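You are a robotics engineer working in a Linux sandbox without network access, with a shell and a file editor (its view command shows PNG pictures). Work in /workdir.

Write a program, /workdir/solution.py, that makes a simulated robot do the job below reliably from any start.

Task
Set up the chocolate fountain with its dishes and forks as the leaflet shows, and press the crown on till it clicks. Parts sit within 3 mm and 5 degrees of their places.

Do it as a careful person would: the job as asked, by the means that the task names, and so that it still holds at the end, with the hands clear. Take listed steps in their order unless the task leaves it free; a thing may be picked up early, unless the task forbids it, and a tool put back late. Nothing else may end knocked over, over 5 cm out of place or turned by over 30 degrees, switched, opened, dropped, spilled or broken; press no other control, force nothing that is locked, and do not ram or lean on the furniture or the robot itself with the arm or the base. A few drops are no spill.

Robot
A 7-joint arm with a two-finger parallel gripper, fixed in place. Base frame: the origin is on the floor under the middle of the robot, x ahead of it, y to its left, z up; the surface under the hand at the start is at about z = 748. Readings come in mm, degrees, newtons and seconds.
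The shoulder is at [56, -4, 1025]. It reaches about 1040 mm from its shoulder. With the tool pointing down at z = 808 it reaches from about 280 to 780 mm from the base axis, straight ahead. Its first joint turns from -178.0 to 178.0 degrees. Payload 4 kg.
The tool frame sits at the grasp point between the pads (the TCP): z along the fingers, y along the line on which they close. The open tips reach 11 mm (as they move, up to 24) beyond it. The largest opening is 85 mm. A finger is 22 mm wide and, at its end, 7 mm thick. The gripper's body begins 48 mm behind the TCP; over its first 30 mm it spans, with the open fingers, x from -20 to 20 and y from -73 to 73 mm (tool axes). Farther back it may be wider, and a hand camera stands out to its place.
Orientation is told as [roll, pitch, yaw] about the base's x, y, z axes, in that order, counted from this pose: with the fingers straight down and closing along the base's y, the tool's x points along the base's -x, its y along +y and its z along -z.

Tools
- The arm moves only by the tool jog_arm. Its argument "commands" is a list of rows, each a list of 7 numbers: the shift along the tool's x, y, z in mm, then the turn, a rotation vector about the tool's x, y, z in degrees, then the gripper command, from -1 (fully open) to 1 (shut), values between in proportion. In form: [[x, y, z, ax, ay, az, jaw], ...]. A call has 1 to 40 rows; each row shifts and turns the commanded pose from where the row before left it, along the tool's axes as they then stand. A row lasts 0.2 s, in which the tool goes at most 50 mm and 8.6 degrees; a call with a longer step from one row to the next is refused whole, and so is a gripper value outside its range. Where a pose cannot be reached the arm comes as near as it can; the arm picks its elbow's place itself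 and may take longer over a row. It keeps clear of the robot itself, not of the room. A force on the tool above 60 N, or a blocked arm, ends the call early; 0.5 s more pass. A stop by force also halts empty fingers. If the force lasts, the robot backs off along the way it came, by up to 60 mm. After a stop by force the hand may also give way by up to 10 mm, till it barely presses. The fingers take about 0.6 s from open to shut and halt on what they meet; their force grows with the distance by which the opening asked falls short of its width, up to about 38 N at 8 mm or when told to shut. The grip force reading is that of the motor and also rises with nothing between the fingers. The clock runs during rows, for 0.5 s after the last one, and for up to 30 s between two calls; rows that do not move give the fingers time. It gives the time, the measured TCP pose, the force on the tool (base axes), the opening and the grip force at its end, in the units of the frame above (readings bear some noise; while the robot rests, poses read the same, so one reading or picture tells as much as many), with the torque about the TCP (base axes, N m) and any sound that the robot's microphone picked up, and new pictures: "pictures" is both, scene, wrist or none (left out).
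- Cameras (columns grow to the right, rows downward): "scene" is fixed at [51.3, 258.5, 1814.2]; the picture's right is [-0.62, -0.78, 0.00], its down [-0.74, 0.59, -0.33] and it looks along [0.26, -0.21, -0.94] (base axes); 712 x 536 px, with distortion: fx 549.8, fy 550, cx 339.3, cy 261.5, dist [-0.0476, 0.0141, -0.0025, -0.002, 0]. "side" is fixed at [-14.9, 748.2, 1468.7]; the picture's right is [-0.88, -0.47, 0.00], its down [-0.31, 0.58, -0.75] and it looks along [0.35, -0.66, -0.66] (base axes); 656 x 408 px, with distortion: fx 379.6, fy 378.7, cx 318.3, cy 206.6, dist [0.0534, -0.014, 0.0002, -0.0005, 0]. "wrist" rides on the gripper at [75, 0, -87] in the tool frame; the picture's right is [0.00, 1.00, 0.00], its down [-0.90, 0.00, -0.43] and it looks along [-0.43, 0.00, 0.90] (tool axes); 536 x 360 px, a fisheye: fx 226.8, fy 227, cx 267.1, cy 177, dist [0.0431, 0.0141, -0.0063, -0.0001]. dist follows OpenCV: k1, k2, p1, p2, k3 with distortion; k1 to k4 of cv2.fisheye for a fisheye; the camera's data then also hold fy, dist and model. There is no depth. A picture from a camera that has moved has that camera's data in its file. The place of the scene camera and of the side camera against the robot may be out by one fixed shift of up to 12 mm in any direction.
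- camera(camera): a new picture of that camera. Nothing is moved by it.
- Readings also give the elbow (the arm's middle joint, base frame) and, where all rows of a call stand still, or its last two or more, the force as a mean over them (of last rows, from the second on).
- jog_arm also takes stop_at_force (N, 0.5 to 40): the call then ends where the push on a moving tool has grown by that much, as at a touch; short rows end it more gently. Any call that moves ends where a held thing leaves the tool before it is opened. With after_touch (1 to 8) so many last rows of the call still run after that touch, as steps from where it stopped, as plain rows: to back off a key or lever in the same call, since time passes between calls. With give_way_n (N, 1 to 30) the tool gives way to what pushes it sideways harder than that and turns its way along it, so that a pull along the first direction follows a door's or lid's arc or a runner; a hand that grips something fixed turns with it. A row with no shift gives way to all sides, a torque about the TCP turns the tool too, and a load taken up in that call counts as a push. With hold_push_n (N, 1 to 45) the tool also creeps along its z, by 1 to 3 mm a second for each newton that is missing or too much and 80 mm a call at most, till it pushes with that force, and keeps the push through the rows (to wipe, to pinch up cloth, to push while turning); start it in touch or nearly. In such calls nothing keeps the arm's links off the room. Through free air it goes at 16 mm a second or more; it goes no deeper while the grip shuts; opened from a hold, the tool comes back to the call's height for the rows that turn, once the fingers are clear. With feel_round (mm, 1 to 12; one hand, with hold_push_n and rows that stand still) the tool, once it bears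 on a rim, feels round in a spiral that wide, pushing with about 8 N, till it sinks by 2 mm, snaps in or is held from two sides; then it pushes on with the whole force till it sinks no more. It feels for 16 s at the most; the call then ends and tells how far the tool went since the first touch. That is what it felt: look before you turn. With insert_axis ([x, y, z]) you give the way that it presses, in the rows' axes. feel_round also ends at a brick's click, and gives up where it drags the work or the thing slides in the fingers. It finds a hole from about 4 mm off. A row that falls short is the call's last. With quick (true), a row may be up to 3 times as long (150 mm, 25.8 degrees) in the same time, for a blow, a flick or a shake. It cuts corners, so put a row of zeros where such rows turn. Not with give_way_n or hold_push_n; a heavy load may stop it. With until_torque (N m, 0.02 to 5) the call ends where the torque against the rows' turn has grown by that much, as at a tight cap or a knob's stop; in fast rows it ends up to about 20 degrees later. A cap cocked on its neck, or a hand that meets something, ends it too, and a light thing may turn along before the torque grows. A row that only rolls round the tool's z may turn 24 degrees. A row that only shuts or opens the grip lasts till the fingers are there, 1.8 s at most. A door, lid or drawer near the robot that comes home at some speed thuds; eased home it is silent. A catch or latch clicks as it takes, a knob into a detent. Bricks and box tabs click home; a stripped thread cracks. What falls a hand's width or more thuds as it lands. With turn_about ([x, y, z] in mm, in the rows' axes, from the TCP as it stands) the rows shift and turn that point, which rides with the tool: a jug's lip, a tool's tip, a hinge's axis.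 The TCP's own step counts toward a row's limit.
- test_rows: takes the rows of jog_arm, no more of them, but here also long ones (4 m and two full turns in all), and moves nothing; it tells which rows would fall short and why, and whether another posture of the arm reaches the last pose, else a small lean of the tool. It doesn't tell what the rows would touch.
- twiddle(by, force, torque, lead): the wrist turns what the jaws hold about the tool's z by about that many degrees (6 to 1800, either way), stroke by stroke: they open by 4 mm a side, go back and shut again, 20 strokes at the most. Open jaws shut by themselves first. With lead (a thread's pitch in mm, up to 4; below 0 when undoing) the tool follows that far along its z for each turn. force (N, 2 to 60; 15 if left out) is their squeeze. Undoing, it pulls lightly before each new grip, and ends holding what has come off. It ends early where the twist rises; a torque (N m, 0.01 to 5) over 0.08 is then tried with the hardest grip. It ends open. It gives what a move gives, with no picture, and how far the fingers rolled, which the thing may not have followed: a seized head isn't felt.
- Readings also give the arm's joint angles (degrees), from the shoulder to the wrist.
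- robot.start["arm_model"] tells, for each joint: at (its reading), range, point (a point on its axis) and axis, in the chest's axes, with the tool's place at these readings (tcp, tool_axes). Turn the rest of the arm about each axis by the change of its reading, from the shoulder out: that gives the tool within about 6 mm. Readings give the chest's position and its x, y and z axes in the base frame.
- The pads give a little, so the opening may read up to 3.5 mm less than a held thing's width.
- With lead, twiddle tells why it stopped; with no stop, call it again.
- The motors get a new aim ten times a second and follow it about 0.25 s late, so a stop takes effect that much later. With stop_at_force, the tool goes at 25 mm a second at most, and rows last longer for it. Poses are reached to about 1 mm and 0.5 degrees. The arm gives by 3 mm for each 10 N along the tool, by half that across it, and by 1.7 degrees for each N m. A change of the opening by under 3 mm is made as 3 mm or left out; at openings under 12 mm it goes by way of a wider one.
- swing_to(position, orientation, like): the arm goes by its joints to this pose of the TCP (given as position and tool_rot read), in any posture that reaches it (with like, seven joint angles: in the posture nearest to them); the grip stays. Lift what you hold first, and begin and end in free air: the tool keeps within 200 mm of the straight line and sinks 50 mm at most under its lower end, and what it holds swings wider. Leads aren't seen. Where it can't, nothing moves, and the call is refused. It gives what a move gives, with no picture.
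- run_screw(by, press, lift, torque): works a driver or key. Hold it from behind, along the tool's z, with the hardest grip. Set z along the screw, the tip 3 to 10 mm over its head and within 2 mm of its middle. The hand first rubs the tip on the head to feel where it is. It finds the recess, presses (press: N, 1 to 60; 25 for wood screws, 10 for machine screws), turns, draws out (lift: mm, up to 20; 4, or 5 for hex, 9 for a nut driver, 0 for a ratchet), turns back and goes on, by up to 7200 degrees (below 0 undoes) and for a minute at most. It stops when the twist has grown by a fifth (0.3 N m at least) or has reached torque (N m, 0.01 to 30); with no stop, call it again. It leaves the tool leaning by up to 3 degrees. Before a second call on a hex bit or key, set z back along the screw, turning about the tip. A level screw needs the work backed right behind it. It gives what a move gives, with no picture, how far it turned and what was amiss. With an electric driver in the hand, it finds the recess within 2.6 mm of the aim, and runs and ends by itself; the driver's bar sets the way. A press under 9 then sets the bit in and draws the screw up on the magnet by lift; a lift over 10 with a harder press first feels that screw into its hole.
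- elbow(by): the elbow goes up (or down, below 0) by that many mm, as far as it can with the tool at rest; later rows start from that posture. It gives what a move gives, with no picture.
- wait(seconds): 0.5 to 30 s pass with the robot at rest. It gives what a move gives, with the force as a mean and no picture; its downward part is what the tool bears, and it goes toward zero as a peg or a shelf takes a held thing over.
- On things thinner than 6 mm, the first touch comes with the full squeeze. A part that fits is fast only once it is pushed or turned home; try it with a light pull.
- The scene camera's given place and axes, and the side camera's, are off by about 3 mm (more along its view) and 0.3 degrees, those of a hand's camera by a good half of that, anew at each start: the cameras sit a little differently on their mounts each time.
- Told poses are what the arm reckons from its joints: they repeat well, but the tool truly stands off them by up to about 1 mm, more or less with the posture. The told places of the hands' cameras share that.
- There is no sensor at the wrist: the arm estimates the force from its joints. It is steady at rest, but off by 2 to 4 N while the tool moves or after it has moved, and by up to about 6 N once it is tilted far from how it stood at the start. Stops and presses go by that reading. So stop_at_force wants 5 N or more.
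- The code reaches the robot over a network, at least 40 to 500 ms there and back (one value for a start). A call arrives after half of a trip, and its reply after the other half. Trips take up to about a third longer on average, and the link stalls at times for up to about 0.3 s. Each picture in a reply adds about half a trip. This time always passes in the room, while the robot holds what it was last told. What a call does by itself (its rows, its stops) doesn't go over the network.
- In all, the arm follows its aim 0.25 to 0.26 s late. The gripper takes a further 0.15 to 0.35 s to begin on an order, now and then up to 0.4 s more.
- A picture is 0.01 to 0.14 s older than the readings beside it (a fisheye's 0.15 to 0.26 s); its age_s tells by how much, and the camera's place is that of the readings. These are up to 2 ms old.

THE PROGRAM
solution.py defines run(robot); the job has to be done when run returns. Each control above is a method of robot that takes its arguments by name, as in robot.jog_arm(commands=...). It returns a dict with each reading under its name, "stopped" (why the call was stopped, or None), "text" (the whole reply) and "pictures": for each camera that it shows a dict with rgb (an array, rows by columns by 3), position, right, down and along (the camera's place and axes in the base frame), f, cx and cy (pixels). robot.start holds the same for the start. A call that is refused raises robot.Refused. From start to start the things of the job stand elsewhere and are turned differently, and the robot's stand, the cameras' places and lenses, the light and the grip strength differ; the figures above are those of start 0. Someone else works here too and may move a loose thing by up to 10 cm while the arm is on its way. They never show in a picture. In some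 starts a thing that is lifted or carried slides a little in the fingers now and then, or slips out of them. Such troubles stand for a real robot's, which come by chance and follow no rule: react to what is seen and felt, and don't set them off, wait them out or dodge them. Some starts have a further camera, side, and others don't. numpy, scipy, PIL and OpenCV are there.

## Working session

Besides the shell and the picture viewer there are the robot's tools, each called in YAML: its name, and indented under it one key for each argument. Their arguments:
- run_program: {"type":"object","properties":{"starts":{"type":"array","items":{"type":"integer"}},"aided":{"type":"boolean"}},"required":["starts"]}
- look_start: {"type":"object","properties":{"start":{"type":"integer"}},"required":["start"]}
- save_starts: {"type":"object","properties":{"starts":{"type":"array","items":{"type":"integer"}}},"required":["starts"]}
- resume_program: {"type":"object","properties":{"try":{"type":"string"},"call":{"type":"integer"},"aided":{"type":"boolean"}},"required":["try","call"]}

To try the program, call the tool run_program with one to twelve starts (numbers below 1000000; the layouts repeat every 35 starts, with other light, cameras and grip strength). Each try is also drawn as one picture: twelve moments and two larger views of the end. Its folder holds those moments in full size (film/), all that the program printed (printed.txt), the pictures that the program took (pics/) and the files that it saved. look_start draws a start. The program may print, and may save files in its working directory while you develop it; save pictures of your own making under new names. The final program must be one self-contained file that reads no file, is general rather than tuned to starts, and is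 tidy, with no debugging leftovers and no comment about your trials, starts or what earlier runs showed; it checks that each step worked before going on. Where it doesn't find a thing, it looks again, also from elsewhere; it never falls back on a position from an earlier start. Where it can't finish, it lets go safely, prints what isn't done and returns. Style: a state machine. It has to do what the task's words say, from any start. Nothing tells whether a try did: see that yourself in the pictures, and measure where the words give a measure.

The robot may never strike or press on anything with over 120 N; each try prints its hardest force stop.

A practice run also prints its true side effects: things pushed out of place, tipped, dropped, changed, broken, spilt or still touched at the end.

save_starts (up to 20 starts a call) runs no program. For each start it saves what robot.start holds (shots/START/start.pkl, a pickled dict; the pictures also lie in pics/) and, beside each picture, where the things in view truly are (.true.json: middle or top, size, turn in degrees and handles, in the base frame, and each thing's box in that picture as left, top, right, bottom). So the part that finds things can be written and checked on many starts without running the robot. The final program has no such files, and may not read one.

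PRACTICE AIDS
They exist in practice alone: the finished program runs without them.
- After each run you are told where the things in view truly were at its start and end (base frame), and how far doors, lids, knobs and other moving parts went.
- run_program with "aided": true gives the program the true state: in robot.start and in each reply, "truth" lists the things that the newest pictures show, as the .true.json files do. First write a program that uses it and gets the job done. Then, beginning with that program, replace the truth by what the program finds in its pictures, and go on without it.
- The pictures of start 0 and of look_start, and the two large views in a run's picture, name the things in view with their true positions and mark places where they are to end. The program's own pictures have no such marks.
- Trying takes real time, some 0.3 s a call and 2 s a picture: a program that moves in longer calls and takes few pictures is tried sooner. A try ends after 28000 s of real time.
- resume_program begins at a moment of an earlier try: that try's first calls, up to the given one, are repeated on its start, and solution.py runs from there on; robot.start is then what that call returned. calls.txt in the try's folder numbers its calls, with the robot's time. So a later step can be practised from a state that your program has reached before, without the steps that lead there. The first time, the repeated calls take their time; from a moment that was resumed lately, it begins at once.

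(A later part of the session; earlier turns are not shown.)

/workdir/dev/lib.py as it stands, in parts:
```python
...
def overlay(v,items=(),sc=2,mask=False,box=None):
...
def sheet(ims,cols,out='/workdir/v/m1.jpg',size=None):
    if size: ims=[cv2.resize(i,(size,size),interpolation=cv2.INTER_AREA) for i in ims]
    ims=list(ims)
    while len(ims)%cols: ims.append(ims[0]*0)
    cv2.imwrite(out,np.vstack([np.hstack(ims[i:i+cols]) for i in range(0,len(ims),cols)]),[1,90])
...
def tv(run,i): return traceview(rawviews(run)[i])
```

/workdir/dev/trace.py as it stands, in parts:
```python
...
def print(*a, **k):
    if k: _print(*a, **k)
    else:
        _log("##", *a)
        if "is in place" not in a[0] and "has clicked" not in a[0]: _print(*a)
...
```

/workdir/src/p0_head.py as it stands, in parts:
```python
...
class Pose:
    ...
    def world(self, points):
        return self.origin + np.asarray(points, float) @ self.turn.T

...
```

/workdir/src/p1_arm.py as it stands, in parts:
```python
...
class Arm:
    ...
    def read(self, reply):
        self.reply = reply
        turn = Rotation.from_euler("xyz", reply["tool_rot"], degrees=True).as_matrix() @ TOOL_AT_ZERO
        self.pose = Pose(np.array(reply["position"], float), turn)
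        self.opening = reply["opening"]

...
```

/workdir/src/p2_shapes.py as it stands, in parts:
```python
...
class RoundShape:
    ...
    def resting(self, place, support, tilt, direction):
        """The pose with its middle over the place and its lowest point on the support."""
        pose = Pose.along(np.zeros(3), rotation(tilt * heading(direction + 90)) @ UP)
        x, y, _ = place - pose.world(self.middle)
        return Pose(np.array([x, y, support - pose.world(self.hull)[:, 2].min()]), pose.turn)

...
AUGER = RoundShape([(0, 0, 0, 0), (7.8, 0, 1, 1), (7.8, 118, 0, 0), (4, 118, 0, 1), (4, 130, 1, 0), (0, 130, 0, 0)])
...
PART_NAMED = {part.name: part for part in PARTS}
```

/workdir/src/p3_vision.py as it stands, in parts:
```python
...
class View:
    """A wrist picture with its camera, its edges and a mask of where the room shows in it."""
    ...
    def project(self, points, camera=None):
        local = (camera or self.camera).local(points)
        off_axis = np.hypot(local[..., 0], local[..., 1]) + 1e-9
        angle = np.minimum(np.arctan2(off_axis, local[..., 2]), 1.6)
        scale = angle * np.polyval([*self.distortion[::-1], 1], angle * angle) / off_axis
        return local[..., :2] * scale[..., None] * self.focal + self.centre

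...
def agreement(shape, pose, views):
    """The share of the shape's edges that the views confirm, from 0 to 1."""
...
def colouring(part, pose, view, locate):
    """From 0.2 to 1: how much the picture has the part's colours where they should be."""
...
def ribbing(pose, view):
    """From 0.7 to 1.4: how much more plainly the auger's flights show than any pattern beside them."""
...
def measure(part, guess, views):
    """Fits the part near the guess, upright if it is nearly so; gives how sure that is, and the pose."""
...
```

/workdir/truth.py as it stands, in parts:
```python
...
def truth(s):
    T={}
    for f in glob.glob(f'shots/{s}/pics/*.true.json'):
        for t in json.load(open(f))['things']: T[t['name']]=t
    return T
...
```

run_program:
  starts: [126,129,158,176,181,188]
  aided: true

```text
start 126: the program ran to its end; ended at 1158 s after 721 calls; force stops 0; side effects: fount crown on the floor; picture: runs/019_start126/film.png
truly, at the start (base frame, mm): chocolate fountain base middle [300.0, 354.0, 786.0], turned -45.0 degrees; fountain basin middle [94.0, 658.0, 775.0], turned -45.0 degrees; spiral auger middle [583.0, 212.0, 825.0], turned -45.0 degrees; fountain tower middle [519.0, 276.0, 828.0], turned -45.0 degrees; large fountain tier middle [82.0, 461.0, 776.0], turned -45.0 degrees; middle fountain tier middle [-30.0, 559.0, 775.0], turned -45.0 degrees; small fountain tier middle [212.0, 566.0, 773.0], turned -45.0 degrees; strawberry dish middle [468.0, 51.0, 780.0], turned -45.0 degrees; marshmallow dish middle [336.0, 138.0, 780.0], turned -83.0 degrees; banana dish middle [515.0, 4.0, 780.0], turned -45.0 degrees; fudge dish middle [421.0, 98.0, 780.0], turned -45.0 degrees; blue dipping fork middle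 [585.0, 75.0, 814.0], turned -45.0 degrees; green dipping fork middle [492.0, 168.0, 814.0], turned -45.0 degrees; orange dipping fork middle [445.0, 215.0, 814.0], turned -45.0 degrees; purple dipping fork middle [539.0, 122.0, 814.0], turned -45.0 degrees; fountain crown middle [646.0, 149.0, 772.0], turned -45.0 degrees
truly, at the end (base frame, mm): chocolate fountain base middle [300.0, 354.0, 786.0], turned -45.0 degrees; fountain basin middle [327.0, 381.0, 819.0], turned -91.0 degrees; spiral auger middle [327.0, 382.0, 873.0], turned -19.0 degrees; fountain tower middle [326.0, 382.0, 876.0], turned -22.0 degrees; large fountain tier middle [326.0, 382.0, 854.0], turned -84.0 degrees; middle fountain tier middle [326.0, 382.0, 886.0], turned -83.0 degrees; small fountain tier middle [326.0, 382.0, 917.0], turned -67.0 degrees; strawberry dish middle [171.0, 362.0, 776.0], turned 22.0 degrees; marshmallow dish middle [385.0, 301.0, 785.0], turned 169.0 degrees; banana dish middle [261.0, 270.0, 776.0], turned 67.0 degrees; fudge dish middle [307.0, 225.0, 776.0], turned 8.0 degrees; blue dipping fork middle [215.0, 421.0, 816.0], turned 13.0 degrees; green dipping fork middle [267.0, 474.0, 816.0], turned -1.0 degrees; orange dipping fork middle [420.0, 321.0, 816.0], turned -30.0 degrees; purple dipping fork middle [368.0, 269.0, 816.0], turned -35.0 degrees; fountain crown middle [-1099.0, 1319.0, 20.0], turned -139.0 degrees
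The basin has left the fingers.
DROP crown [  74.4 -296.3  222.1] tilt 0.1
The crown has left the fingers.
The crown has left the fingers.
The crown has left the fingers.
DROP marshmallow dish [-128.5  -79.9   86.9] tilt 0.1
The marshmallow dish has left the fingers.
The marshmallow dish cannot be gripped where it lies.
The marshmallow dish cannot be gripped where it lies.
The marshmallow dish cannot be gripped where it lies.
The marshmallow dish cannot be gripped where it lies.
The marshmallow dish cannot be gripped where it lies.
The marshmallow dish cannot be gripped where it lies.
DROP purple fork [ -34.4 -332.4   95.7] tilt 0.0
The purple fork has left the fingers.
Not done: the crown is not in place; the marshmallow dish is not in place; the crown has not clicked.

start 129: the program ran to its end; ended at 963 s after 636 calls; force stops 0; side effects: none; picture: runs/019_start129/film.png
truly, at the start (base frame, mm): chocolate fountain base middle [335.0, 460.0, 786.0], turned -45.0 degrees; fountain basin middle [118.0, 763.0, 775.0], turned -43.0 degrees; spiral auger middle [618.0, 318.0, 825.0], turned -45.0 degrees; fountain tower middle [554.0, 382.0, 828.0], turned -45.0 degrees; large fountain tier middle [114.0, 566.0, 776.0], turned -43.0 degrees; middle fountain tier middle [-31.0, 617.0, 775.0], turned 16.0 degrees; small fountain tier middle [239.0, 676.0, 773.0], turned -43.0 degrees; strawberry dish middle [419.0, 185.0, 780.0], turned 20.0 degrees; marshmallow dish middle [382.0, 256.0, 780.0], turned -122.0 degrees; banana dish middle [541.0, 82.0, 780.0], turned 143.0 degrees; fudge dish middle [459.0, 100.0, 774.0], turned 128.0 degrees; blue dipping fork middle [621.0, 181.0, 814.0], turned -45.0 degrees; green dipping fork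 middle [527.0, 275.0, 814.0], turned -45.0 degrees; orange dipping fork middle [481.0, 321.0, 814.0], turned -45.0 degrees; purple dipping fork middle [574.0, 228.0, 814.0], turned -45.0 degrees; fountain crown middle [682.0, 255.0, 772.0], turned -45.0 degrees
truly, at the end (base frame, mm): chocolate fountain base middle [335.0, 460.0, 786.0], turned -45.0 degrees; fountain basin middle [363.0, 487.0, 819.0], turned -65.0 degrees; spiral auger middle [363.0, 488.0, 873.0], turned -9.0 degrees; fountain tower middle [362.0, 487.0, 876.0], turned -22.0 degrees; large fountain tier middle [362.0, 488.0, 854.0], turned -72.0 degrees; middle fountain tier middle [362.0, 487.0, 886.0], turned -12.0 degrees; small fountain tier middle [362.0, 488.0, 917.0], turned -57.0 degrees; strawberry dish middle [206.0, 468.0, 776.0], turned 95.0 degrees; marshmallow dish middle [252.0, 421.0, 776.0], turned -161.0 degrees; banana dish middle [297.0, 377.0, 776.0], turned -120.0 degrees; fudge dish middle [343.0, 331.0, 776.0], turned 149.0 degrees; blue dipping fork middle [250.0, 527.0, 816.0], turned 8.0 degrees; green dipping fork middle [302.0, 580.0, 816.0], turned -9.0 degrees; orange dipping fork middle [455.0, 427.0, 816.0], turned -37.0 degrees; purple dipping fork middle [403.0, 375.0, 816.0], turned -33.0 degrees; fountain crown middle [362.0, 487.0, 948.0], turned -8.0 degrees
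The middle tier has left the fingers.
DROP middle tier [-188.2  367.1   41.8] tilt 0.3
The middle tier has left the fingers.
DROP marshmallow dish [-151.5 -176.6   42. ] tilt 0.1
The marshmallow dish has left the fingers.
DROP purple fork [ -34.5 -332.4   95.4] tilt 0.0
The purple fork has left the fingers.
The fountain is set up.

start 158: the program ran to its end; ended at 1104 s after 655 calls; force stops 0; side effects: none; picture: runs/019_start158/film.png
truly, at the start (base frame, mm): chocolate fountain base middle [229.0, 495.0, 786.0], turned -45.0 degrees; fountain basin middle [24.0, 799.0, 775.0], turned -45.0 degrees; spiral auger middle [512.0, 354.0, 825.0], turned -45.0 degrees; fountain tower middle [448.0, 417.0, 828.0], turned -45.0 degrees; large fountain tier middle [11.0, 602.0, 776.0], turned -45.0 degrees; middle fountain tier middle [-101.0, 700.0, 775.0], turned -45.0 degrees; small fountain tier middle [141.0, 707.0, 773.0], turned -45.0 degrees; strawberry dish middle [438.0, 91.0, 780.0], turned 139.0 degrees; marshmallow dish middle [304.0, 286.0, 780.0], turned -45.0 degrees; banana dish middle [332.0, 159.0, 774.0], turned -120.0 degrees; fudge dish middle [351.0, 239.0, 780.0], turned -45.0 degrees; blue dipping fork middle [515.0, 217.0, 814.0], turned -45.0 degrees; green dipping fork middle [421.0, 310.0, 814.0], turned -45.0 degrees; orange dipping fork middle [375.0, 357.0, 814.0], turned -45.0 degrees; purple dipping fork middle [468.0, 263.0, 814.0], turned -45.0 degrees; fountain crown middle [575.0, 290.0, 772.0], turned -45.0 degrees
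truly, at the end (base frame, mm): chocolate fountain base middle [229.0, 495.0, 786.0], turned -45.0 degrees; fountain basin middle [257.0, 523.0, 819.0], turned -60.0 degrees; spiral auger middle [257.0, 523.0, 873.0], turned -12.0 degrees; fountain tower middle [258.0, 523.0, 876.0], turned -23.0 degrees; large fountain tier middle [258.0, 524.0, 854.0], turned -68.0 degrees; middle fountain tier middle [258.0, 523.0, 886.0], turned -77.0 degrees; small fountain tier middle [257.0, 523.0, 917.0], turned -61.0 degrees; strawberry dish middle [101.0, 501.0, 776.0], turned -132.0 degrees; marshmallow dish middle [146.0, 456.0, 776.0], turned -2.0 degrees; banana dish middle [191.0, 412.0, 776.0], turned -66.0 degrees; fudge dish middle [236.0, 367.0, 776.0], turned 44.0 degrees; blue dipping fork middle [144.0, 563.0, 816.0], turned -11.0 degrees; green dipping fork middle [196.0, 615.0, 816.0], turned -8.0 degrees; orange dipping fork middle [349.0, 463.0, 816.0], turned -30.0 degrees; purple dipping fork middle [297.0, 410.0, 816.0], turned -16.0 degrees; fountain crown middle [258.0, 523.0, 948.0], turned 1.0 degrees
DROP small tier [ 48.2 211.   42.3] tilt 0.1
The small tier has left the fingers.
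DROP fudge dish [-130.  -244.3   72.7] tilt 0.1
The fudge dish has left the fingers.
DROP blue fork [ -14.4 -345.5  244.8] tilt 0.0
The blue fork has left the fingers.
The fountain is set up.

start 176: the program ran to its end; ended at 961 s after 593 calls; force stops 0; side effects: none; picture: runs/019_start176/film.png
truly, at the start (base frame, mm): chocolate fountain base middle [264.0, 460.0, 786.0], turned -45.0 degrees; fountain basin middle [47.0, 760.0, 775.0], turned -43.0 degrees; spiral auger middle [547.0, 318.0, 825.0], turned -45.0 degrees; fountain tower middle [484.0, 382.0, 828.0], turned -45.0 degrees; large fountain tier middle [41.0, 563.0, 776.0], turned -43.0 degrees; middle fountain tier middle [-74.0, 656.0, 775.0], turned -43.0 degrees; small fountain tier middle [167.0, 673.0, 773.0], turned -43.0 degrees; strawberry dish middle [368.0, 159.0, 780.0], turned 124.0 degrees; marshmallow dish middle [323.0, 238.0, 780.0], turned -45.0 degrees; banana dish middle [479.0, 110.0, 780.0], turned -45.0 degrees; fudge dish middle [427.0, 62.0, 774.0], turned -63.0 degrees; blue dipping fork middle [550.0, 181.0, 814.0], turned -45.0 degrees; green dipping fork middle [457.0, 275.0, 814.0], turned -45.0 degrees; orange dipping fork middle [410.0, 321.0, 814.0], turned -45.0 degrees; purple dipping fork middle [503.0, 228.0, 814.0], turned -45.0 degrees; fountain crown middle [611.0, 255.0, 772.0], turned -45.0 degrees
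truly, at the end (base frame, mm): chocolate fountain base middle [264.0, 460.0, 786.0], turned -45.0 degrees; fountain basin middle [294.0, 488.0, 819.0], turned -66.0 degrees; spiral auger middle [293.0, 488.0, 873.0], turned -7.0 degrees; fountain tower middle [294.0, 488.0, 876.0], turned -66.0 degrees; large fountain tier middle [294.0, 488.0, 854.0], turned -66.0 degrees; middle fountain tier middle [294.0, 488.0, 886.0], turned -77.0 degrees; small fountain tier middle [295.0, 488.0, 917.0], turned -59.0 degrees; strawberry dish middle [137.0, 467.0, 776.0], turned -172.0 degrees; marshmallow dish middle [182.0, 421.0, 776.0], turned 16.0 degrees; banana dish middle [227.0, 376.0, 776.0], turned 45.0 degrees; fudge dish middle [272.0, 331.0, 776.0], turned -38.0 degrees; blue dipping fork middle [179.0, 528.0, 816.0], turned 14.0 degrees; green dipping fork middle [232.0, 580.0, 816.0], turned -7.0 degrees; orange dipping fork middle [384.0, 427.0, 816.0], turned -40.0 degrees; purple dipping fork middle [332.0, 375.0, 816.0], turned -23.0 degrees; fountain crown middle [294.0, 488.0, 948.0], turned 0.0 degrees
DROP auger [  40.8 -102.3  177.3] tilt 0.3
The auger has left the fingers.
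DROP strawberry dish [-109.3 -250.4   42.8] tilt 0.5
The strawberry dish has left the fingers.
DROP blue fork [ -35.8 -398.3   80.8] tilt 0.5
The blue fork has left the fingers.
The fountain is set up.

start 181: the program ran to its end; ended at 1234 s after 658 calls; force stops 0; side effects: none; picture: runs/019_start181/film.png
truly, at the start (base frame, mm): chocolate fountain base middle [300.0, 354.0, 786.0], turned -45.0 degrees; fountain basin middle [91.0, 646.0, 775.0], turned -43.0 degrees; spiral auger middle [583.0, 212.0, 825.0], turned -45.0 degrees; fountain tower middle [519.0, 276.0, 828.0], turned -45.0 degrees; large fountain tier middle [84.0, 449.0, 776.0], turned -43.0 degrees; middle fountain tier middle [-48.0, 505.0, 775.0], turned -30.0 degrees; small fountain tier middle [211.0, 558.0, 773.0], turned -43.0 degrees; strawberry dish middle [442.0, -16.0, 775.0], turned -139.0 degrees; marshmallow dish middle [308.0, 113.0, 774.0], turned -168.0 degrees; banana dish middle [485.0, -59.0, 775.0], turned 51.0 degrees; fudge dish middle [398.0, 79.0, 780.0], turned 162.0 degrees; blue dipping fork middle [585.0, 75.0, 814.0], turned -45.0 degrees; green dipping fork middle [492.0, 168.0, 814.0], turned -45.0 degrees; orange dipping fork middle [445.0, 215.0, 814.0], turned -45.0 degrees; purple dipping fork middle [539.0, 122.0, 814.0], turned -45.0 degrees; fountain crown middle [646.0, 149.0, 772.0], turned -45.0 degrees
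truly, at the end (base frame, mm): chocolate fountain base middle [300.0, 354.0, 786.0], turned -45.0 degrees; fountain basin middle [328.0, 382.0, 819.0], turned -85.0 degrees; spiral auger middle [328.0, 382.0, 873.0], turned -34.0 degrees; fountain tower middle [328.0, 382.0, 876.0], turned -45.0 degrees; large fountain tier middle [328.0, 381.0, 854.0], turned -83.0 degrees; middle fountain tier middle [327.0, 382.0, 886.0], turned -83.0 degrees; small fountain tier middle [327.0, 382.0, 917.0], turned -66.0 degrees; strawberry dish middle [171.0, 361.0, 776.0], turned -72.0 degrees; marshmallow dish middle [216.0, 316.0, 776.0], turned -44.0 degrees; banana dish middle [261.0, 271.0, 776.0], turned 174.0 degrees; fudge dish middle [306.0, 225.0, 776.0], turned -170.0 degrees; blue dipping fork middle [215.0, 422.0, 816.0], turned 13.0 degrees; green dipping fork middle [267.0, 474.0, 816.0], turned -14.0 degrees; orange dipping fork middle [420.0, 321.0, 816.0], turned -31.0 degrees; purple dipping fork middle [432.0, 270.0, 754.0], turned 132.0 degrees; fountain crown middle [328.0, 382.0, 948.0], turned -15.0 degrees
DROP auger [  50.5 -124.9  177.1] tilt 0.2
The auger has left the fingers.
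DROP fudge dish [-134.3 -181.7   71.9] tilt 0.1
The fudge dish has left the fingers.
DROP purple fork [ -31.4 -186.8   95.8] tilt 0.5
The purple fork has left the fingers.
The purple fork cannot be gripped where it lies.
The purple fork cannot be gripped where it lies.
The fingers missed the purple fork.
The fingers missed the purple fork.
The fingers missed the purple fork.
The fingers missed the purple fork.
Not done: the purple fork is not in place.

start 188: the program ran to its end; ended at 1036 s after 601 calls; force stops 0; side effects: none; picture: runs/019_start188/film.png
truly, at the start (base frame, mm): chocolate fountain base middle [229.0, 424.0, 786.0], turned -45.0 degrees; fountain basin middle [24.0, 728.0, 775.0], turned -45.0 degrees; spiral auger middle [512.0, 283.0, 825.0], turned -45.0 degrees; fountain tower middle [448.0, 347.0, 828.0], turned -45.0 degrees; large fountain tier middle [11.0, 532.0, 776.0], turned -45.0 degrees; middle fountain tier middle [-157.0, 633.0, 772.0], turned 36.0 degrees; small fountain tier middle [141.0, 636.0, 773.0], turned -45.0 degrees; strawberry dish middle [257.0, 201.0, 780.0], turned 110.0 degrees; marshmallow dish middle [370.0, 50.0, 774.0], turned -35.0 degrees; banana dish middle [444.0, 75.0, 780.0], turned -45.0 degrees; fudge dish middle [351.0, 168.0, 780.0], turned -45.0 degrees; blue dipping fork middle [515.0, 146.0, 814.0], turned -45.0 degrees; green dipping fork middle [421.0, 239.0, 814.0], turned -45.0 degrees; orange dipping fork middle [375.0, 286.0, 814.0], turned -45.0 degrees; purple dipping fork middle [468.0, 193.0, 814.0], turned -45.0 degrees; fountain crown middle [575.0, 219.0, 772.0], turned -45.0 degrees
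truly, at the end (base frame, mm): chocolate fountain base middle [229.0, 424.0, 786.0], turned -45.0 degrees; fountain basin middle [258.0, 452.0, 819.0], turned -68.0 degrees; spiral auger middle [414.0, 318.0, 768.0], turned 23.0 degrees; fountain tower middle [448.0, 347.0, 828.0], turned -45.0 degrees; large fountain tier middle [11.0, 532.0, 776.0], turned -45.0 degrees; middle fountain tier middle [-157.0, 633.0, 772.0], turned 36.0 degrees; small fountain tier middle [141.0, 636.0, 773.0], turned -45.0 degrees; strawberry dish middle [100.0, 432.0, 776.0], turned 168.0 degrees; marshmallow dish middle [145.0, 387.0, 776.0], turned 91.0 degrees; banana dish middle [190.0, 340.0, 776.0], turned 45.0 degrees; fudge dish middle [236.0, 296.0, 776.0], turned 8.0 degrees; blue dipping fork middle [144.0, 492.0, 816.0], turned 23.0 degrees; green dipping fork middle [196.0, 545.0, 816.0], turned -2.0 degrees; orange dipping fork middle [349.0, 392.0, 816.0], turned -38.0 degrees; purple dipping fork middle [297.0, 339.0, 816.0], turned -16.0 degrees; fountain crown middle [575.0, 219.0, 772.0], turned -45.0 degrees
DROP auger [  49.2 -128.3  177.2] tilt 0.3
The auger has left the fingers.
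The fingers missed the fudge dish.
DROP strawberry dish [-178.7 -177.7   42.7] tilt 0.0
The strawberry dish has left the fingers.
DROP green fork [ -34.5 -267.    80.3] tilt 0.0
The green fork has left the fingers.
Not done: the auger is not in place; the tower is not in place; the large tier is not in place; the middle tier is not in place; the small tier is not in place; the crown is not in place; the crown has not clicked.
```

```bash
cd /workdir; f() { grep -v "^  view\|elbow" runs/019_start$1/trace.txt | grep -m1 -B$3 -A$4 "$2" | cut -c1-175; echo; }; f 126 "basin has left" 9 12; f 129 "middle tier has left" 9 10; f 126 "DROP crown" 0 48
```

```text
NEXT_PART basin -> FIND_PART t=40 call 26 cpu 39 J3 18.9
  measure 0.58 [61. 55.] [ 29.8 359.9  13. ] tilt 0.0 ERR [-0.8 -1.2  1. ] truetilt 0
FIND_PART basin -> TAKE t=81 call 31 cpu 39 J3 -8.5
  plan Plan(lean=30, spin=np.float64(90.0), opening=68, rest=None) [90. 30. -0.]
  measure 0.53 [60. 55. 43.] [ 29.7 359.6  12.9] tilt 0.0 ERR [-0.7 -1.4  0.9] truetilt 0
  jog 39 {'stop_at_force': 8} [ 24.7 355.4  42.1] tilt 149.7 F [2.8, -1.1, 1.4] w 68.3  
  grip 51.2 45.3
TAKE basin -> CARRY t=97 call 42 cpu 42 J3 -6.0
  jog 43 {} [ 30.5 334.9 132.3] tilt 149.8 F [1.0, 0.1, 1.6] w 40.3 stopped in row 5: the held thing left the tool; the commande 
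## The basin has left the fingers.
CARRY basin -> FIND_PART t=100 call 44 cpu 43 J3 -8.8
  measure 0.09 [ 8. 11.] [ 32.4 342.3 104.1] tilt 0.0 ERR [ 9.5 -8.7 92.1] truetilt 0
  search basin 0.56 [ 29.8 355.5  11.9] tilt 0.0 ERR [-1.6 -1.2 -0.1] truetilt 0
FIND_PART basin -> FIND_PART t=113 call 55 cpu 44 J3 -6.7
  measure 0.54 [55. 54.] [ 30.2 355.   14. ] tilt 0.0 ERR [-1.  -1.4  2. ] truetilt 0
FIND_PART basin -> TAKE t=118 call 59 cpu 44 J3 -8.5
  plan Plan(lean=30, spin=np.float64(90.0), opening=68, rest=None) [90. 30. -0.]
  measure 0.51 [59. 48. 46.] [ 29.8 354.6  13.2] tilt 0.0 ERR [-1.  -1.9  1.2] truetilt 0
  jog 67 {'stop_at_force': 8} [ 25.1 349.9  41.4] tilt 150.2 F [3.2, -0.3, 2.0] w 68.0  
  grip 49.5 44.9
TAKE basin -> CARRY t=136 call 70 cpu 48 J3 -5.8
  held 0.58 foot change [-0.2  0.  -0.1] swing 0.4 ERR [-0.6  0.3  0.8] truetilt 1

CHECK large tier -> NEXT_PART t=294 call 169 cpu 67 J3 -5.5
NEXT_PART middle tier -> FIND_PART t=294 call 169 cpu 67 J3 -5.5
  measure 0.58 [61. 55.] [-186.6  369.2   13.4] tilt 0.0 ERR [ 0.9 -0.7  1.2] truetilt 0
FIND_PART middle tier -> TAKE t=303 call 174 cpu 67 J3 -15.0
  plan Plan(lean=20, spin=np.float64(97.5), opening=55, rest=None) [97.5 20.  -0. ]
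  measure 0.60 [61. 54. 65.] [-186.7  369.2   13.4] tilt 0.0 ERR [ 0.9 -0.7  1.2] truetilt 0
  jog 181 {'stop_at_force': 8} [-190.7  364.7   54.8] tilt 160.1 F [-1.1, -0.3, 3.1] w 55.2  
  grip 38.9 41.3
  jog 184 {} [-190.1  365.3   84.7] tilt 160.1 F [-0.4, 0.8, 2.0] w 0.0 stopped in row 4: the held thing left the tool; the commande 
## The middle tier has left the fingers.
TAKE middle tier -> FIND_PART t=321 call 185 cpu 72 J3 -11.9
  measure 0.21 [15. 27.] [-183.8  370.8   41. ] tilt 15.1 ERR [-0.8  0.9 28.3] truetilt 0
  search middle tier 0.56 [-188.1  367.6   12.5] tilt 0.0 ERR [-0.1 -0.9  0.3] truetilt 0
FIND_PART middle tier -> FIND_PART t=332 call 196 cpu 74 J3 -11.8
  measure 0.57 [59. 54.] [-188.7  367.7   12.9] tilt 0.0 ERR [-0.5 -1.2  0.7] truetilt 0
FIND_PART middle tier -> TAKE t=337 call 200 cpu 74 J3 -14.3
  plan Plan(lean=20, spin=np.float64(97.5), opening=55, rest=None) [97.5 20.  -0. ]
  measure 0.57 [55. 54. 61.] [-188.4  367.5   13.1] tilt 0.0 ERR [-0.2 -1.1  0.9] truetilt 0
  jog 206 {'stop_at_force': 8} [-191.3  363.5   55.1] tilt 160.1 F [-0.2, -0.1, 1.2] w 55.2  
  grip 38.4 41.2

## DROP crown [  74.4 -296.3  222.1] tilt 0.1
  jog 273 {} [  71.5 -295.2  251.5] tilt 170.3 F [1.4, -1.5, -0.3] w 53.5  {'heard': 'thud'}
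  grip 0.0 33.4
## The crown has left the fingers.
CARRY crown -> FIND_PART t=472 call 277 cpu 87 J3 9.3
  measure 0.06 [6. 6.] [  73.6 -302.7  222.2] tilt 0.0 ERR [ -5.  -66.5 215.2] truetilt 77
  search crown 0.21 [ 122.2 -269.1    8.8] tilt 26.0 ERR [ 0.4 -8.5  0.6] truetilt 77
  search crown 0.40 [ 107.4 -257.7   23.1] tilt 83.9 ERR [-7.  -0.5  5.4] truetilt 77
FIND_PART crown -> FIND_PART t=489 call 291 cpu 90 J3 11.2
  measure 0.47 [44. 49.] [ 111.4 -259.5   17.4] tilt 76.6 ERR [-1.8  0.1  1.2] truetilt 77
FIND_PART crown -> TAKE t=495 call 295 cpu 90 J3 2.7
  plan Plan(lean=100, spin=np.float64(90.0), opening=55, rest=Pose(origin=array([ 91. , 424.6, 781.1]), turn=array([[-0., -0., -1.],
       [ 0., -1.,  0.],
       [-1.,  0.,  0.]]))) [53.3 23.4  1.5]
  measure 0.50 [47. 47. 55.] [ 111.3 -259.4   17.5] tilt 76.6 ERR [-1.8 -0.   1.3] truetilt 77
  jog 301 {'stop_at_force': 8} [ 118.9 -258.5   34.3] tilt 156.6 F [2.7, 0.3, 0.3] w 54.8  
  grip 38.9 46.1
TAKE crown -> CARRY t=510 call 304 cpu 92 J3 -16.6
  held 0.61 foot change [ 0.  -0.1  0.3] swing 0.0 ERR [-0.6 -0.3  2. ] truetilt 91
CARRY crown -> SET_DOWN t=524 call 309 cpu 93 J3 -28.5
  jog 313 {'stop_at_force': 6} [-143.6  205.5   48.3] tilt 170.3 F [-0.4, -0.3, -0.2] w 38.9 stopped in row 8: the force on the tool changed by as much a 
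SET_DOWN crown -> FIND_PART t=534 call 315 cpu 93 J3 -20.1
  measure 0.49 [52. 45.] [-133.5  194.8   31.5] tilt 77.1 ERR [-0.9 -0.9  3.2] truetilt 77
FIND_PART crown -> TAKE t=543 call 320 cpu 93 J3 -15.4
  plan Plan(lean=30, spin=np.float64(0.0), opening=55, rest=None) [178.3 -47.1  -0. ]
  measure 0.42 [31. 44. 51.] [-133.6  194.9   29.7] tilt 79.2 ERR [-1.2 -0.5  0.9] truetilt 77
  jog 327 {'stop_at_force': 8} [-152.8  216.4   42.5] tilt 130.8 F [3.3, -1.1, 0.6] w 55.1  
  grip 38.9 45.5
TAKE crown -> CARRY t=560 call 330 cpu 94 J3 -16.7
  jog 331 {} [-153.4  216.1  145.1] tilt 131.0 F [3.2, -0.5, -1.5] w 0.0 stopped in row 4: the held thing left the tool; the commande 
## The crown has left the fingers.
CARRY crown -> FIND_PART t=563 call 332 cpu 94 J3 -19.4
  measure 0.10 [14.  4.] [-130.4  194.   133.3] tilt 76.2 ERR [-19.1  13.2 112.1] truetilt 0
  search crown 0.48 [-136.1  178.9   12.3] tilt 0.0 ERR [-0.8 -1.3  0.3] truetilt 0
FIND_PART crown -> FIND_PART t=576 call 343 cpu 95 J3 -11.8
  measure 0.51 [57. 44.] [-135.9  179.    12.8] tilt 0.0 ERR [-0.8 -1.1  0.8] truetilt 0
FIND_PART crown -> TAKE t=581 call 347 cpu 95 J3 -12.4
  plan Plan(lean=10, spin=np.float64(82.5), opening=55, rest=None) [82.5 10.  -0. ]
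  measure 0.49 [55. 44. 48.] [-136.   178.6   12.5] tilt 0.0 ERR [-0.6 -1.4  0.5] truetilt 0
  jog 353 {'stop_at_force': 8} [-137.8  176.2   41.7] tilt 170.1 F [0.9, -2.7, 0.3] w 55.1  
  grip 41.6 44.9
TAKE crown -> CARRY t=595 call 356 cpu 98 J3 -8.5
  jog 357 {} [-107.4  150.4  252. ] tilt 170.0 F [0.9, 0.8, -1.0] w 0.0 stopped in row 13: the held thing left the tool; the command {'heard': 'thud'}
## The crown has left the fingers.
  jog 358 {} [-107.4  150.3  292.1] tilt 169.9 F [1.8, -0.5, -1.0] w 0.0  {'heard': 'thud, thud'}
CARRY crown -> FIND_PART t=599 call 358 cpu 99 J3 -13.7
  measure 0.06 [7. 5.] [-100.7  151.4  221.6] tilt 0.0 ERR [1247.6 -901.7  961.6] truetilt 69
  search crown 0.24 [-123.6   34.9   10.4] tilt 0.0 ERR [ 1313.8 -1000.3   750.4] truetilt 69
  search crown 0.35 [-127.9   97.7   34.5] tilt 170.7 ERR [1268.3 -958.8  750.7] truetilt 69
```

```bash
cd /workdir && grep -l "held thing left" runs/*/trace.txt runs/*/calls.txt runs/*/printed.txt 2>/dev/null; grep -H "held thing left" runs/*/trace.txt | cut -c1-110; f() { grep -v "^  view\|elbow" runs/019_start$1/trace.txt | grep -m1 -B$3 -A$4 "$2" | cut -c1-160; echo; }; f 126 "DROP marsh" 0 12; f 181 "DROP purple" 0 36;  f 188 "DROP auger" 0 22
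```

```text
runs/019_start126/trace.txt
runs/019_start129/trace.txt
runs/007_start14/printed.txt
runs/019_start126/trace.txt:  jog 43 {} [ 30.5 334.9 132.3] tilt 149.8 F [1.0, 0.1, 1.6] w 40.3 stopped in row
runs/019_start126/trace.txt:  jog 331 {} [-153.4  216.1  145.1] tilt 131.0 F [3.2, -0.5, -1.5] w 0.0 stopped i
runs/019_start126/trace.txt:  jog 357 {} [-107.4  150.4  252. ] tilt 170.0 F [0.9, 0.8, -1.0] w 0.0 stopped in
runs/019_start129/trace.txt:  jog 184 {} [-190.1  365.3   84.7] tilt 160.1 F [-0.4, 0.8, 2.0] w 0.0 stopped in
## DROP marshmallow dish [-128.5  -79.9   86.9] tilt 0.1
  grip 0.0 36.5
## The marshmallow dish has left the fingers.
CARRY marshmallow dish -> FIND_PART t=778 call 477 cpu 123 J3 13.4
  measure 0.03 [3. 3.] [-125.2  -77.6   89.7] tilt 0.0 ERR [-91.6 -62.8  73. ] truetilt 87
  search marshmallow dish 0.12 [-243.  -157.9    8.8] tilt 28.1 ERR [-118.9 -212.4  -10.3] truetilt 87
  search marshmallow dish 0.57 [ -25.1 -117.    37.2] tilt 88.2 ERR [-1.1 -1.2  0.8] truetilt 87
FIND_PART marshmallow dish -> FIND_PART t=790 call 488 cpu 126 J3 9.1
  measure 0.51 [45. 59.] [ -24.9 -116.8   38.2] tilt 86.5 ERR [-1.1 -1.1  2.4] truetilt 87
FIND_PART marshmallow dish -> TAKE t=800 call 493 cpu 126 J3 17.5
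  plan None None
## The marshmallow dish cannot be gripped where it lies.
TAKE marshmallow dish -> FIND_PART t=800 call 493 cpu 130 J3 17.5

## DROP purple fork [ -31.4 -186.8   95.8] tilt 0.5
  jog 560 {} [ -33.7 -186.3  191.5] tilt 174.7 F [1.3, -1.5, 2.0] w 26.4  {'heard': 'thud'}
  grip 0.0 32.1
## The purple fork has left the fingers.
CARRY purple fork -> FIND_PART t=1069 call 564 cpu 99 J3 -6.9
  measure 0.01 [0. 3.] [ -32.6 -188.3   95.4] tilt 0.0 ERR [  6.1 -43.8 140.4] truetilt 90
  search purple fork 0.11 [ -29.  -127.6   13.1] tilt 0.0 ERR [-34.2   1.6  58.1] truetilt 90
  search purple fork 0.82 [  45.7 -153.9    9.5] tilt 89.9 ERR [-0.4  1.3  3.6] truetilt 90
FIND_PART purple fork -> FIND_PART t=1088 call 577 cpu 103 J3 -7.5
  measure 0.85 [85. 85.] [  46.1 -155.2    9.9] tilt 90.8 ERR [0.5 1.  3.2] truetilt 90
FIND_PART purple fork -> TAKE t=1105 call 585 cpu 103 J3 13.9
  plan None None
## The purple fork cannot be gripped where it lies.
TAKE purple fork -> FIND_PART t=1105 call 585 cpu 104 J3 13.9
  measure 0.84 [85. 84.] [  46.4 -154.8    9.5] tilt 90.5 ERR [0.6 1.4 3. ] truetilt 90
FIND_PART purple fork -> TAKE t=1116 call 591 cpu 104 J3 13.5
  plan None None
## The purple fork cannot be gripped where it lies.
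TAKE purple fork -> FIND_PART t=1116 call 591 cpu 105 J3 13.5
  measure 0.85 [85. 84.] [  46.4 -154.6    9.5] tilt 90.7 ERR [0.4 1.6 2.8] truetilt 90
FIND_PART purple fork -> TAKE t=1126 call 597 cpu 106 J3 13.3
  plan Plan(lean=-100, spin=np.float64(-172.5), opening=21.8, rest=Pose(origin=array([132.5, 412. , 767.2]), turn=array([[-0. , -0.1, -1. ],
       [ 0. , -1. ,  0.1],
       [-1. ,  0. ,  0. ]]))) [42.2 -9.3 -5.6]
  measure 0.76 [82. 79. 67.] [  46.5 -154.3    9.5] tilt 90.8 ERR [0.4 1.6 2.8] truetilt 90
  jog 606 {'stop_at_force': 8} [ -29.8 -148.9   36. ] tilt 169.3 F [-0.6, 1.4, 1.8] w 21.3 stopped in row 6: the force on the tool changed by as much a 
## The fingers missed the purple fork.
TAKE purple fork -> FIND_PART t=1143 call 607 cpu 107 J3 14.0
  measure 0.83 [92. 74.] [  45.8 -154.7   10.3] tilt 91.2 ERR [-0.   1.2  3.3] truetilt 90
FIND_PART purple fork -> TAKE t=1154 call 614 cpu 107 J3 11.8
  plan Plan(lean=-100, spin=np.float64(-172.5), opening=21.8, rest=Pose(origin=array([132.5, 412. , 767.2]), turn=array([[-0. , -0.1, -1. ],
       [ 0. , -1. ,  0.1],
       [-1. ,  0. ,  0. ]]))) [42.  -8.8 -5.6]
  measure 0.70 [90. 57. 65.] [  45.9 -154.4   11.4] tilt 92.0 ERR [0.  1.3 3.6] truetilt 90
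  jog 620 {'stop_at_force': 8} [ -31.1 -148.2   35.6] tilt 170.0 F [1.1, 1.4, 2.3] w 21.9 stopped in row 6: the force on the tool changed by as much a 
## The fingers missed the purple fork.
TAKE purple fork -> FIND_PART t=1168 call 621 cpu 108 J3 12.2

## DROP auger [  49.2 -128.3  177.2] tilt 0.3
  jog 81 {} [  46.8 -128.5  300.1] tilt 170.1 F [-0.5, 1.2, -0.1] w 28.9  {'heard': 'thud'}
  grip 0.0 39.4
## The auger has left the fingers.
CARRY auger -> FIND_PART t=163 call 85 cpu 44 J3 16.6
  measure 0.09 [10.  5.] [  51.  -128.3  176.7] tilt 0.0 ERR [-30.1  80.  221.7] truetilt 90
  search auger 0.33 [ -13.  -195.     2.7] tilt 1.6 ERR [-30.  -11.5  47.7] truetilt 90
  search auger 0.39 [  40.8 -145.5   20. ] tilt 89.4 ERR [-3.8 -0.8  0.7] truetilt 90
FIND_PART auger -> FIND_PART t=184 call 98 cpu 49 J3 12.7
  measure 0.27 [36. 16.] [  40.8 -146.5   18.5] tilt 88.3 ERR [-1.8 -0.9  0.4] truetilt 90
  search auger 0.33 [ -11.8 -257.3   -2.1] tilt 3.2 ERR [ 16.  -59.4  42.8] truetilt 90
  search auger 0.33 [ -39.3 -122.6    9.2] tilt 87.5 ERR [-144.1  -25.4   -8. ] truetilt 90
  search auger 0.33 [ 60.  500.9  -2. ] tilt 0.0 ERR [-467.6  532.2   43. ] truetilt 90
  search auger 0.34 [  -4.3 -251.5   13.1] tilt 87.7 ERR [-5.9 14.2 -4.3] truetilt 90
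FIND_PART auger -> FIND_PART t=224 call 124 cpu 71 J3 30.3
  measure 0.34 [37. 30.] [  -3.4 -251.2   13.6] tilt 86.7 ERR [-6.5 14.6 -2.7] truetilt 90
  search auger 0.34 [ -15.6 -261.7   -0.7] tilt 2.5 ERR [ 15.4 -59.   44.2] truetilt 90
  search auger 0.30 [  76.  -129.6    7.6] tilt 84.9 ERR [-57.8 141.8  -6.7] truetilt 90
  search auger 0.33 [159.5 498.5  -1.2] tilt 3.9 ERR [-399.9  600.5   43.7] truetilt 90
  search auger 0.33 [  30.8 -161.4   18.9] tilt 88.8 ERR [  4.1 -17.6   0.3] truetilt 90
FIND_PART auger -> FIND_PART t=281 call 152 cpu 95 J3 35.0
  measure 0.02 [2. 1.] [159.6 499.7  -1.4] tilt 0.0 ERR [-396.2  601.6   43.6] truetilt 90
  search auger 0.22 [260.8 492.1  14.1] tilt 6.0 ERR [-324.4  663.3   58.8] truetilt 90
```

```bash
cd /workdir && cat > /tmp/a.py <<'E'
exec(open('dev/lib.py').read())
L=open('runs/019_start188/trace.txt').read().split('\n'); k=[i for i,l in enumerate(L) if 'DROP auger' in l][0]
ids=[int(l.split()[1]) for l in L[k:k+32] if l.startswith('  view')]; print(ids)
part=PART_NAMED['auger']; V=[tv('019_start188',i) for i in ids[:10]]; t=V[-1].truth['spiral auger']; print(t)
c=np.array(t['centre']); best=max((measure(part,AUGER.resting(c,c[2]-7.8,90,d),V[5:7]) for d in range(0,360,10)),key=lambda r:r[0]-0.02*np.linalg.norm(r[1].world(AUGER.middle)-c)); p=best[1]; print(best[0],p.world(AUGER.middle)-c,p.axis)
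ims=[]
for v in V[2:8]:
    print(round(agreement(AUGER,p,[v]),2),round(colouring(part,p,v,View.project),2),round(ribbing(p,v),2))
    ims.append(overlay(v,[],2.2,box=(v.project(c),95)))
sheet(ims,3)
E
python /tmp/a.py
```

```text
[23, 24, 25, 26, 27, 28, 29, 30, 31, 32, 33, 34, 35, 36, 37, 38, 39]
{'name': 'spiral auger', 'centre': [414.0, 318.0, 768.0], 'size': [16.0, 16.0, 130.0], 'yaw': 23.0, 'tilt': 90, 'foot_top_z': [758.0, 777.0]}
0.3311777449955474 [ 0.3  -0.09 -0.9 ] [ 0.39 -0.92  0.01]
0.31 1.0 1.17
0.19 0.69 0.95
0.39 1.0 1.02
0.39 1.0 1.12
0.21 0.88 1.17
0.35 0.99 1.35
```

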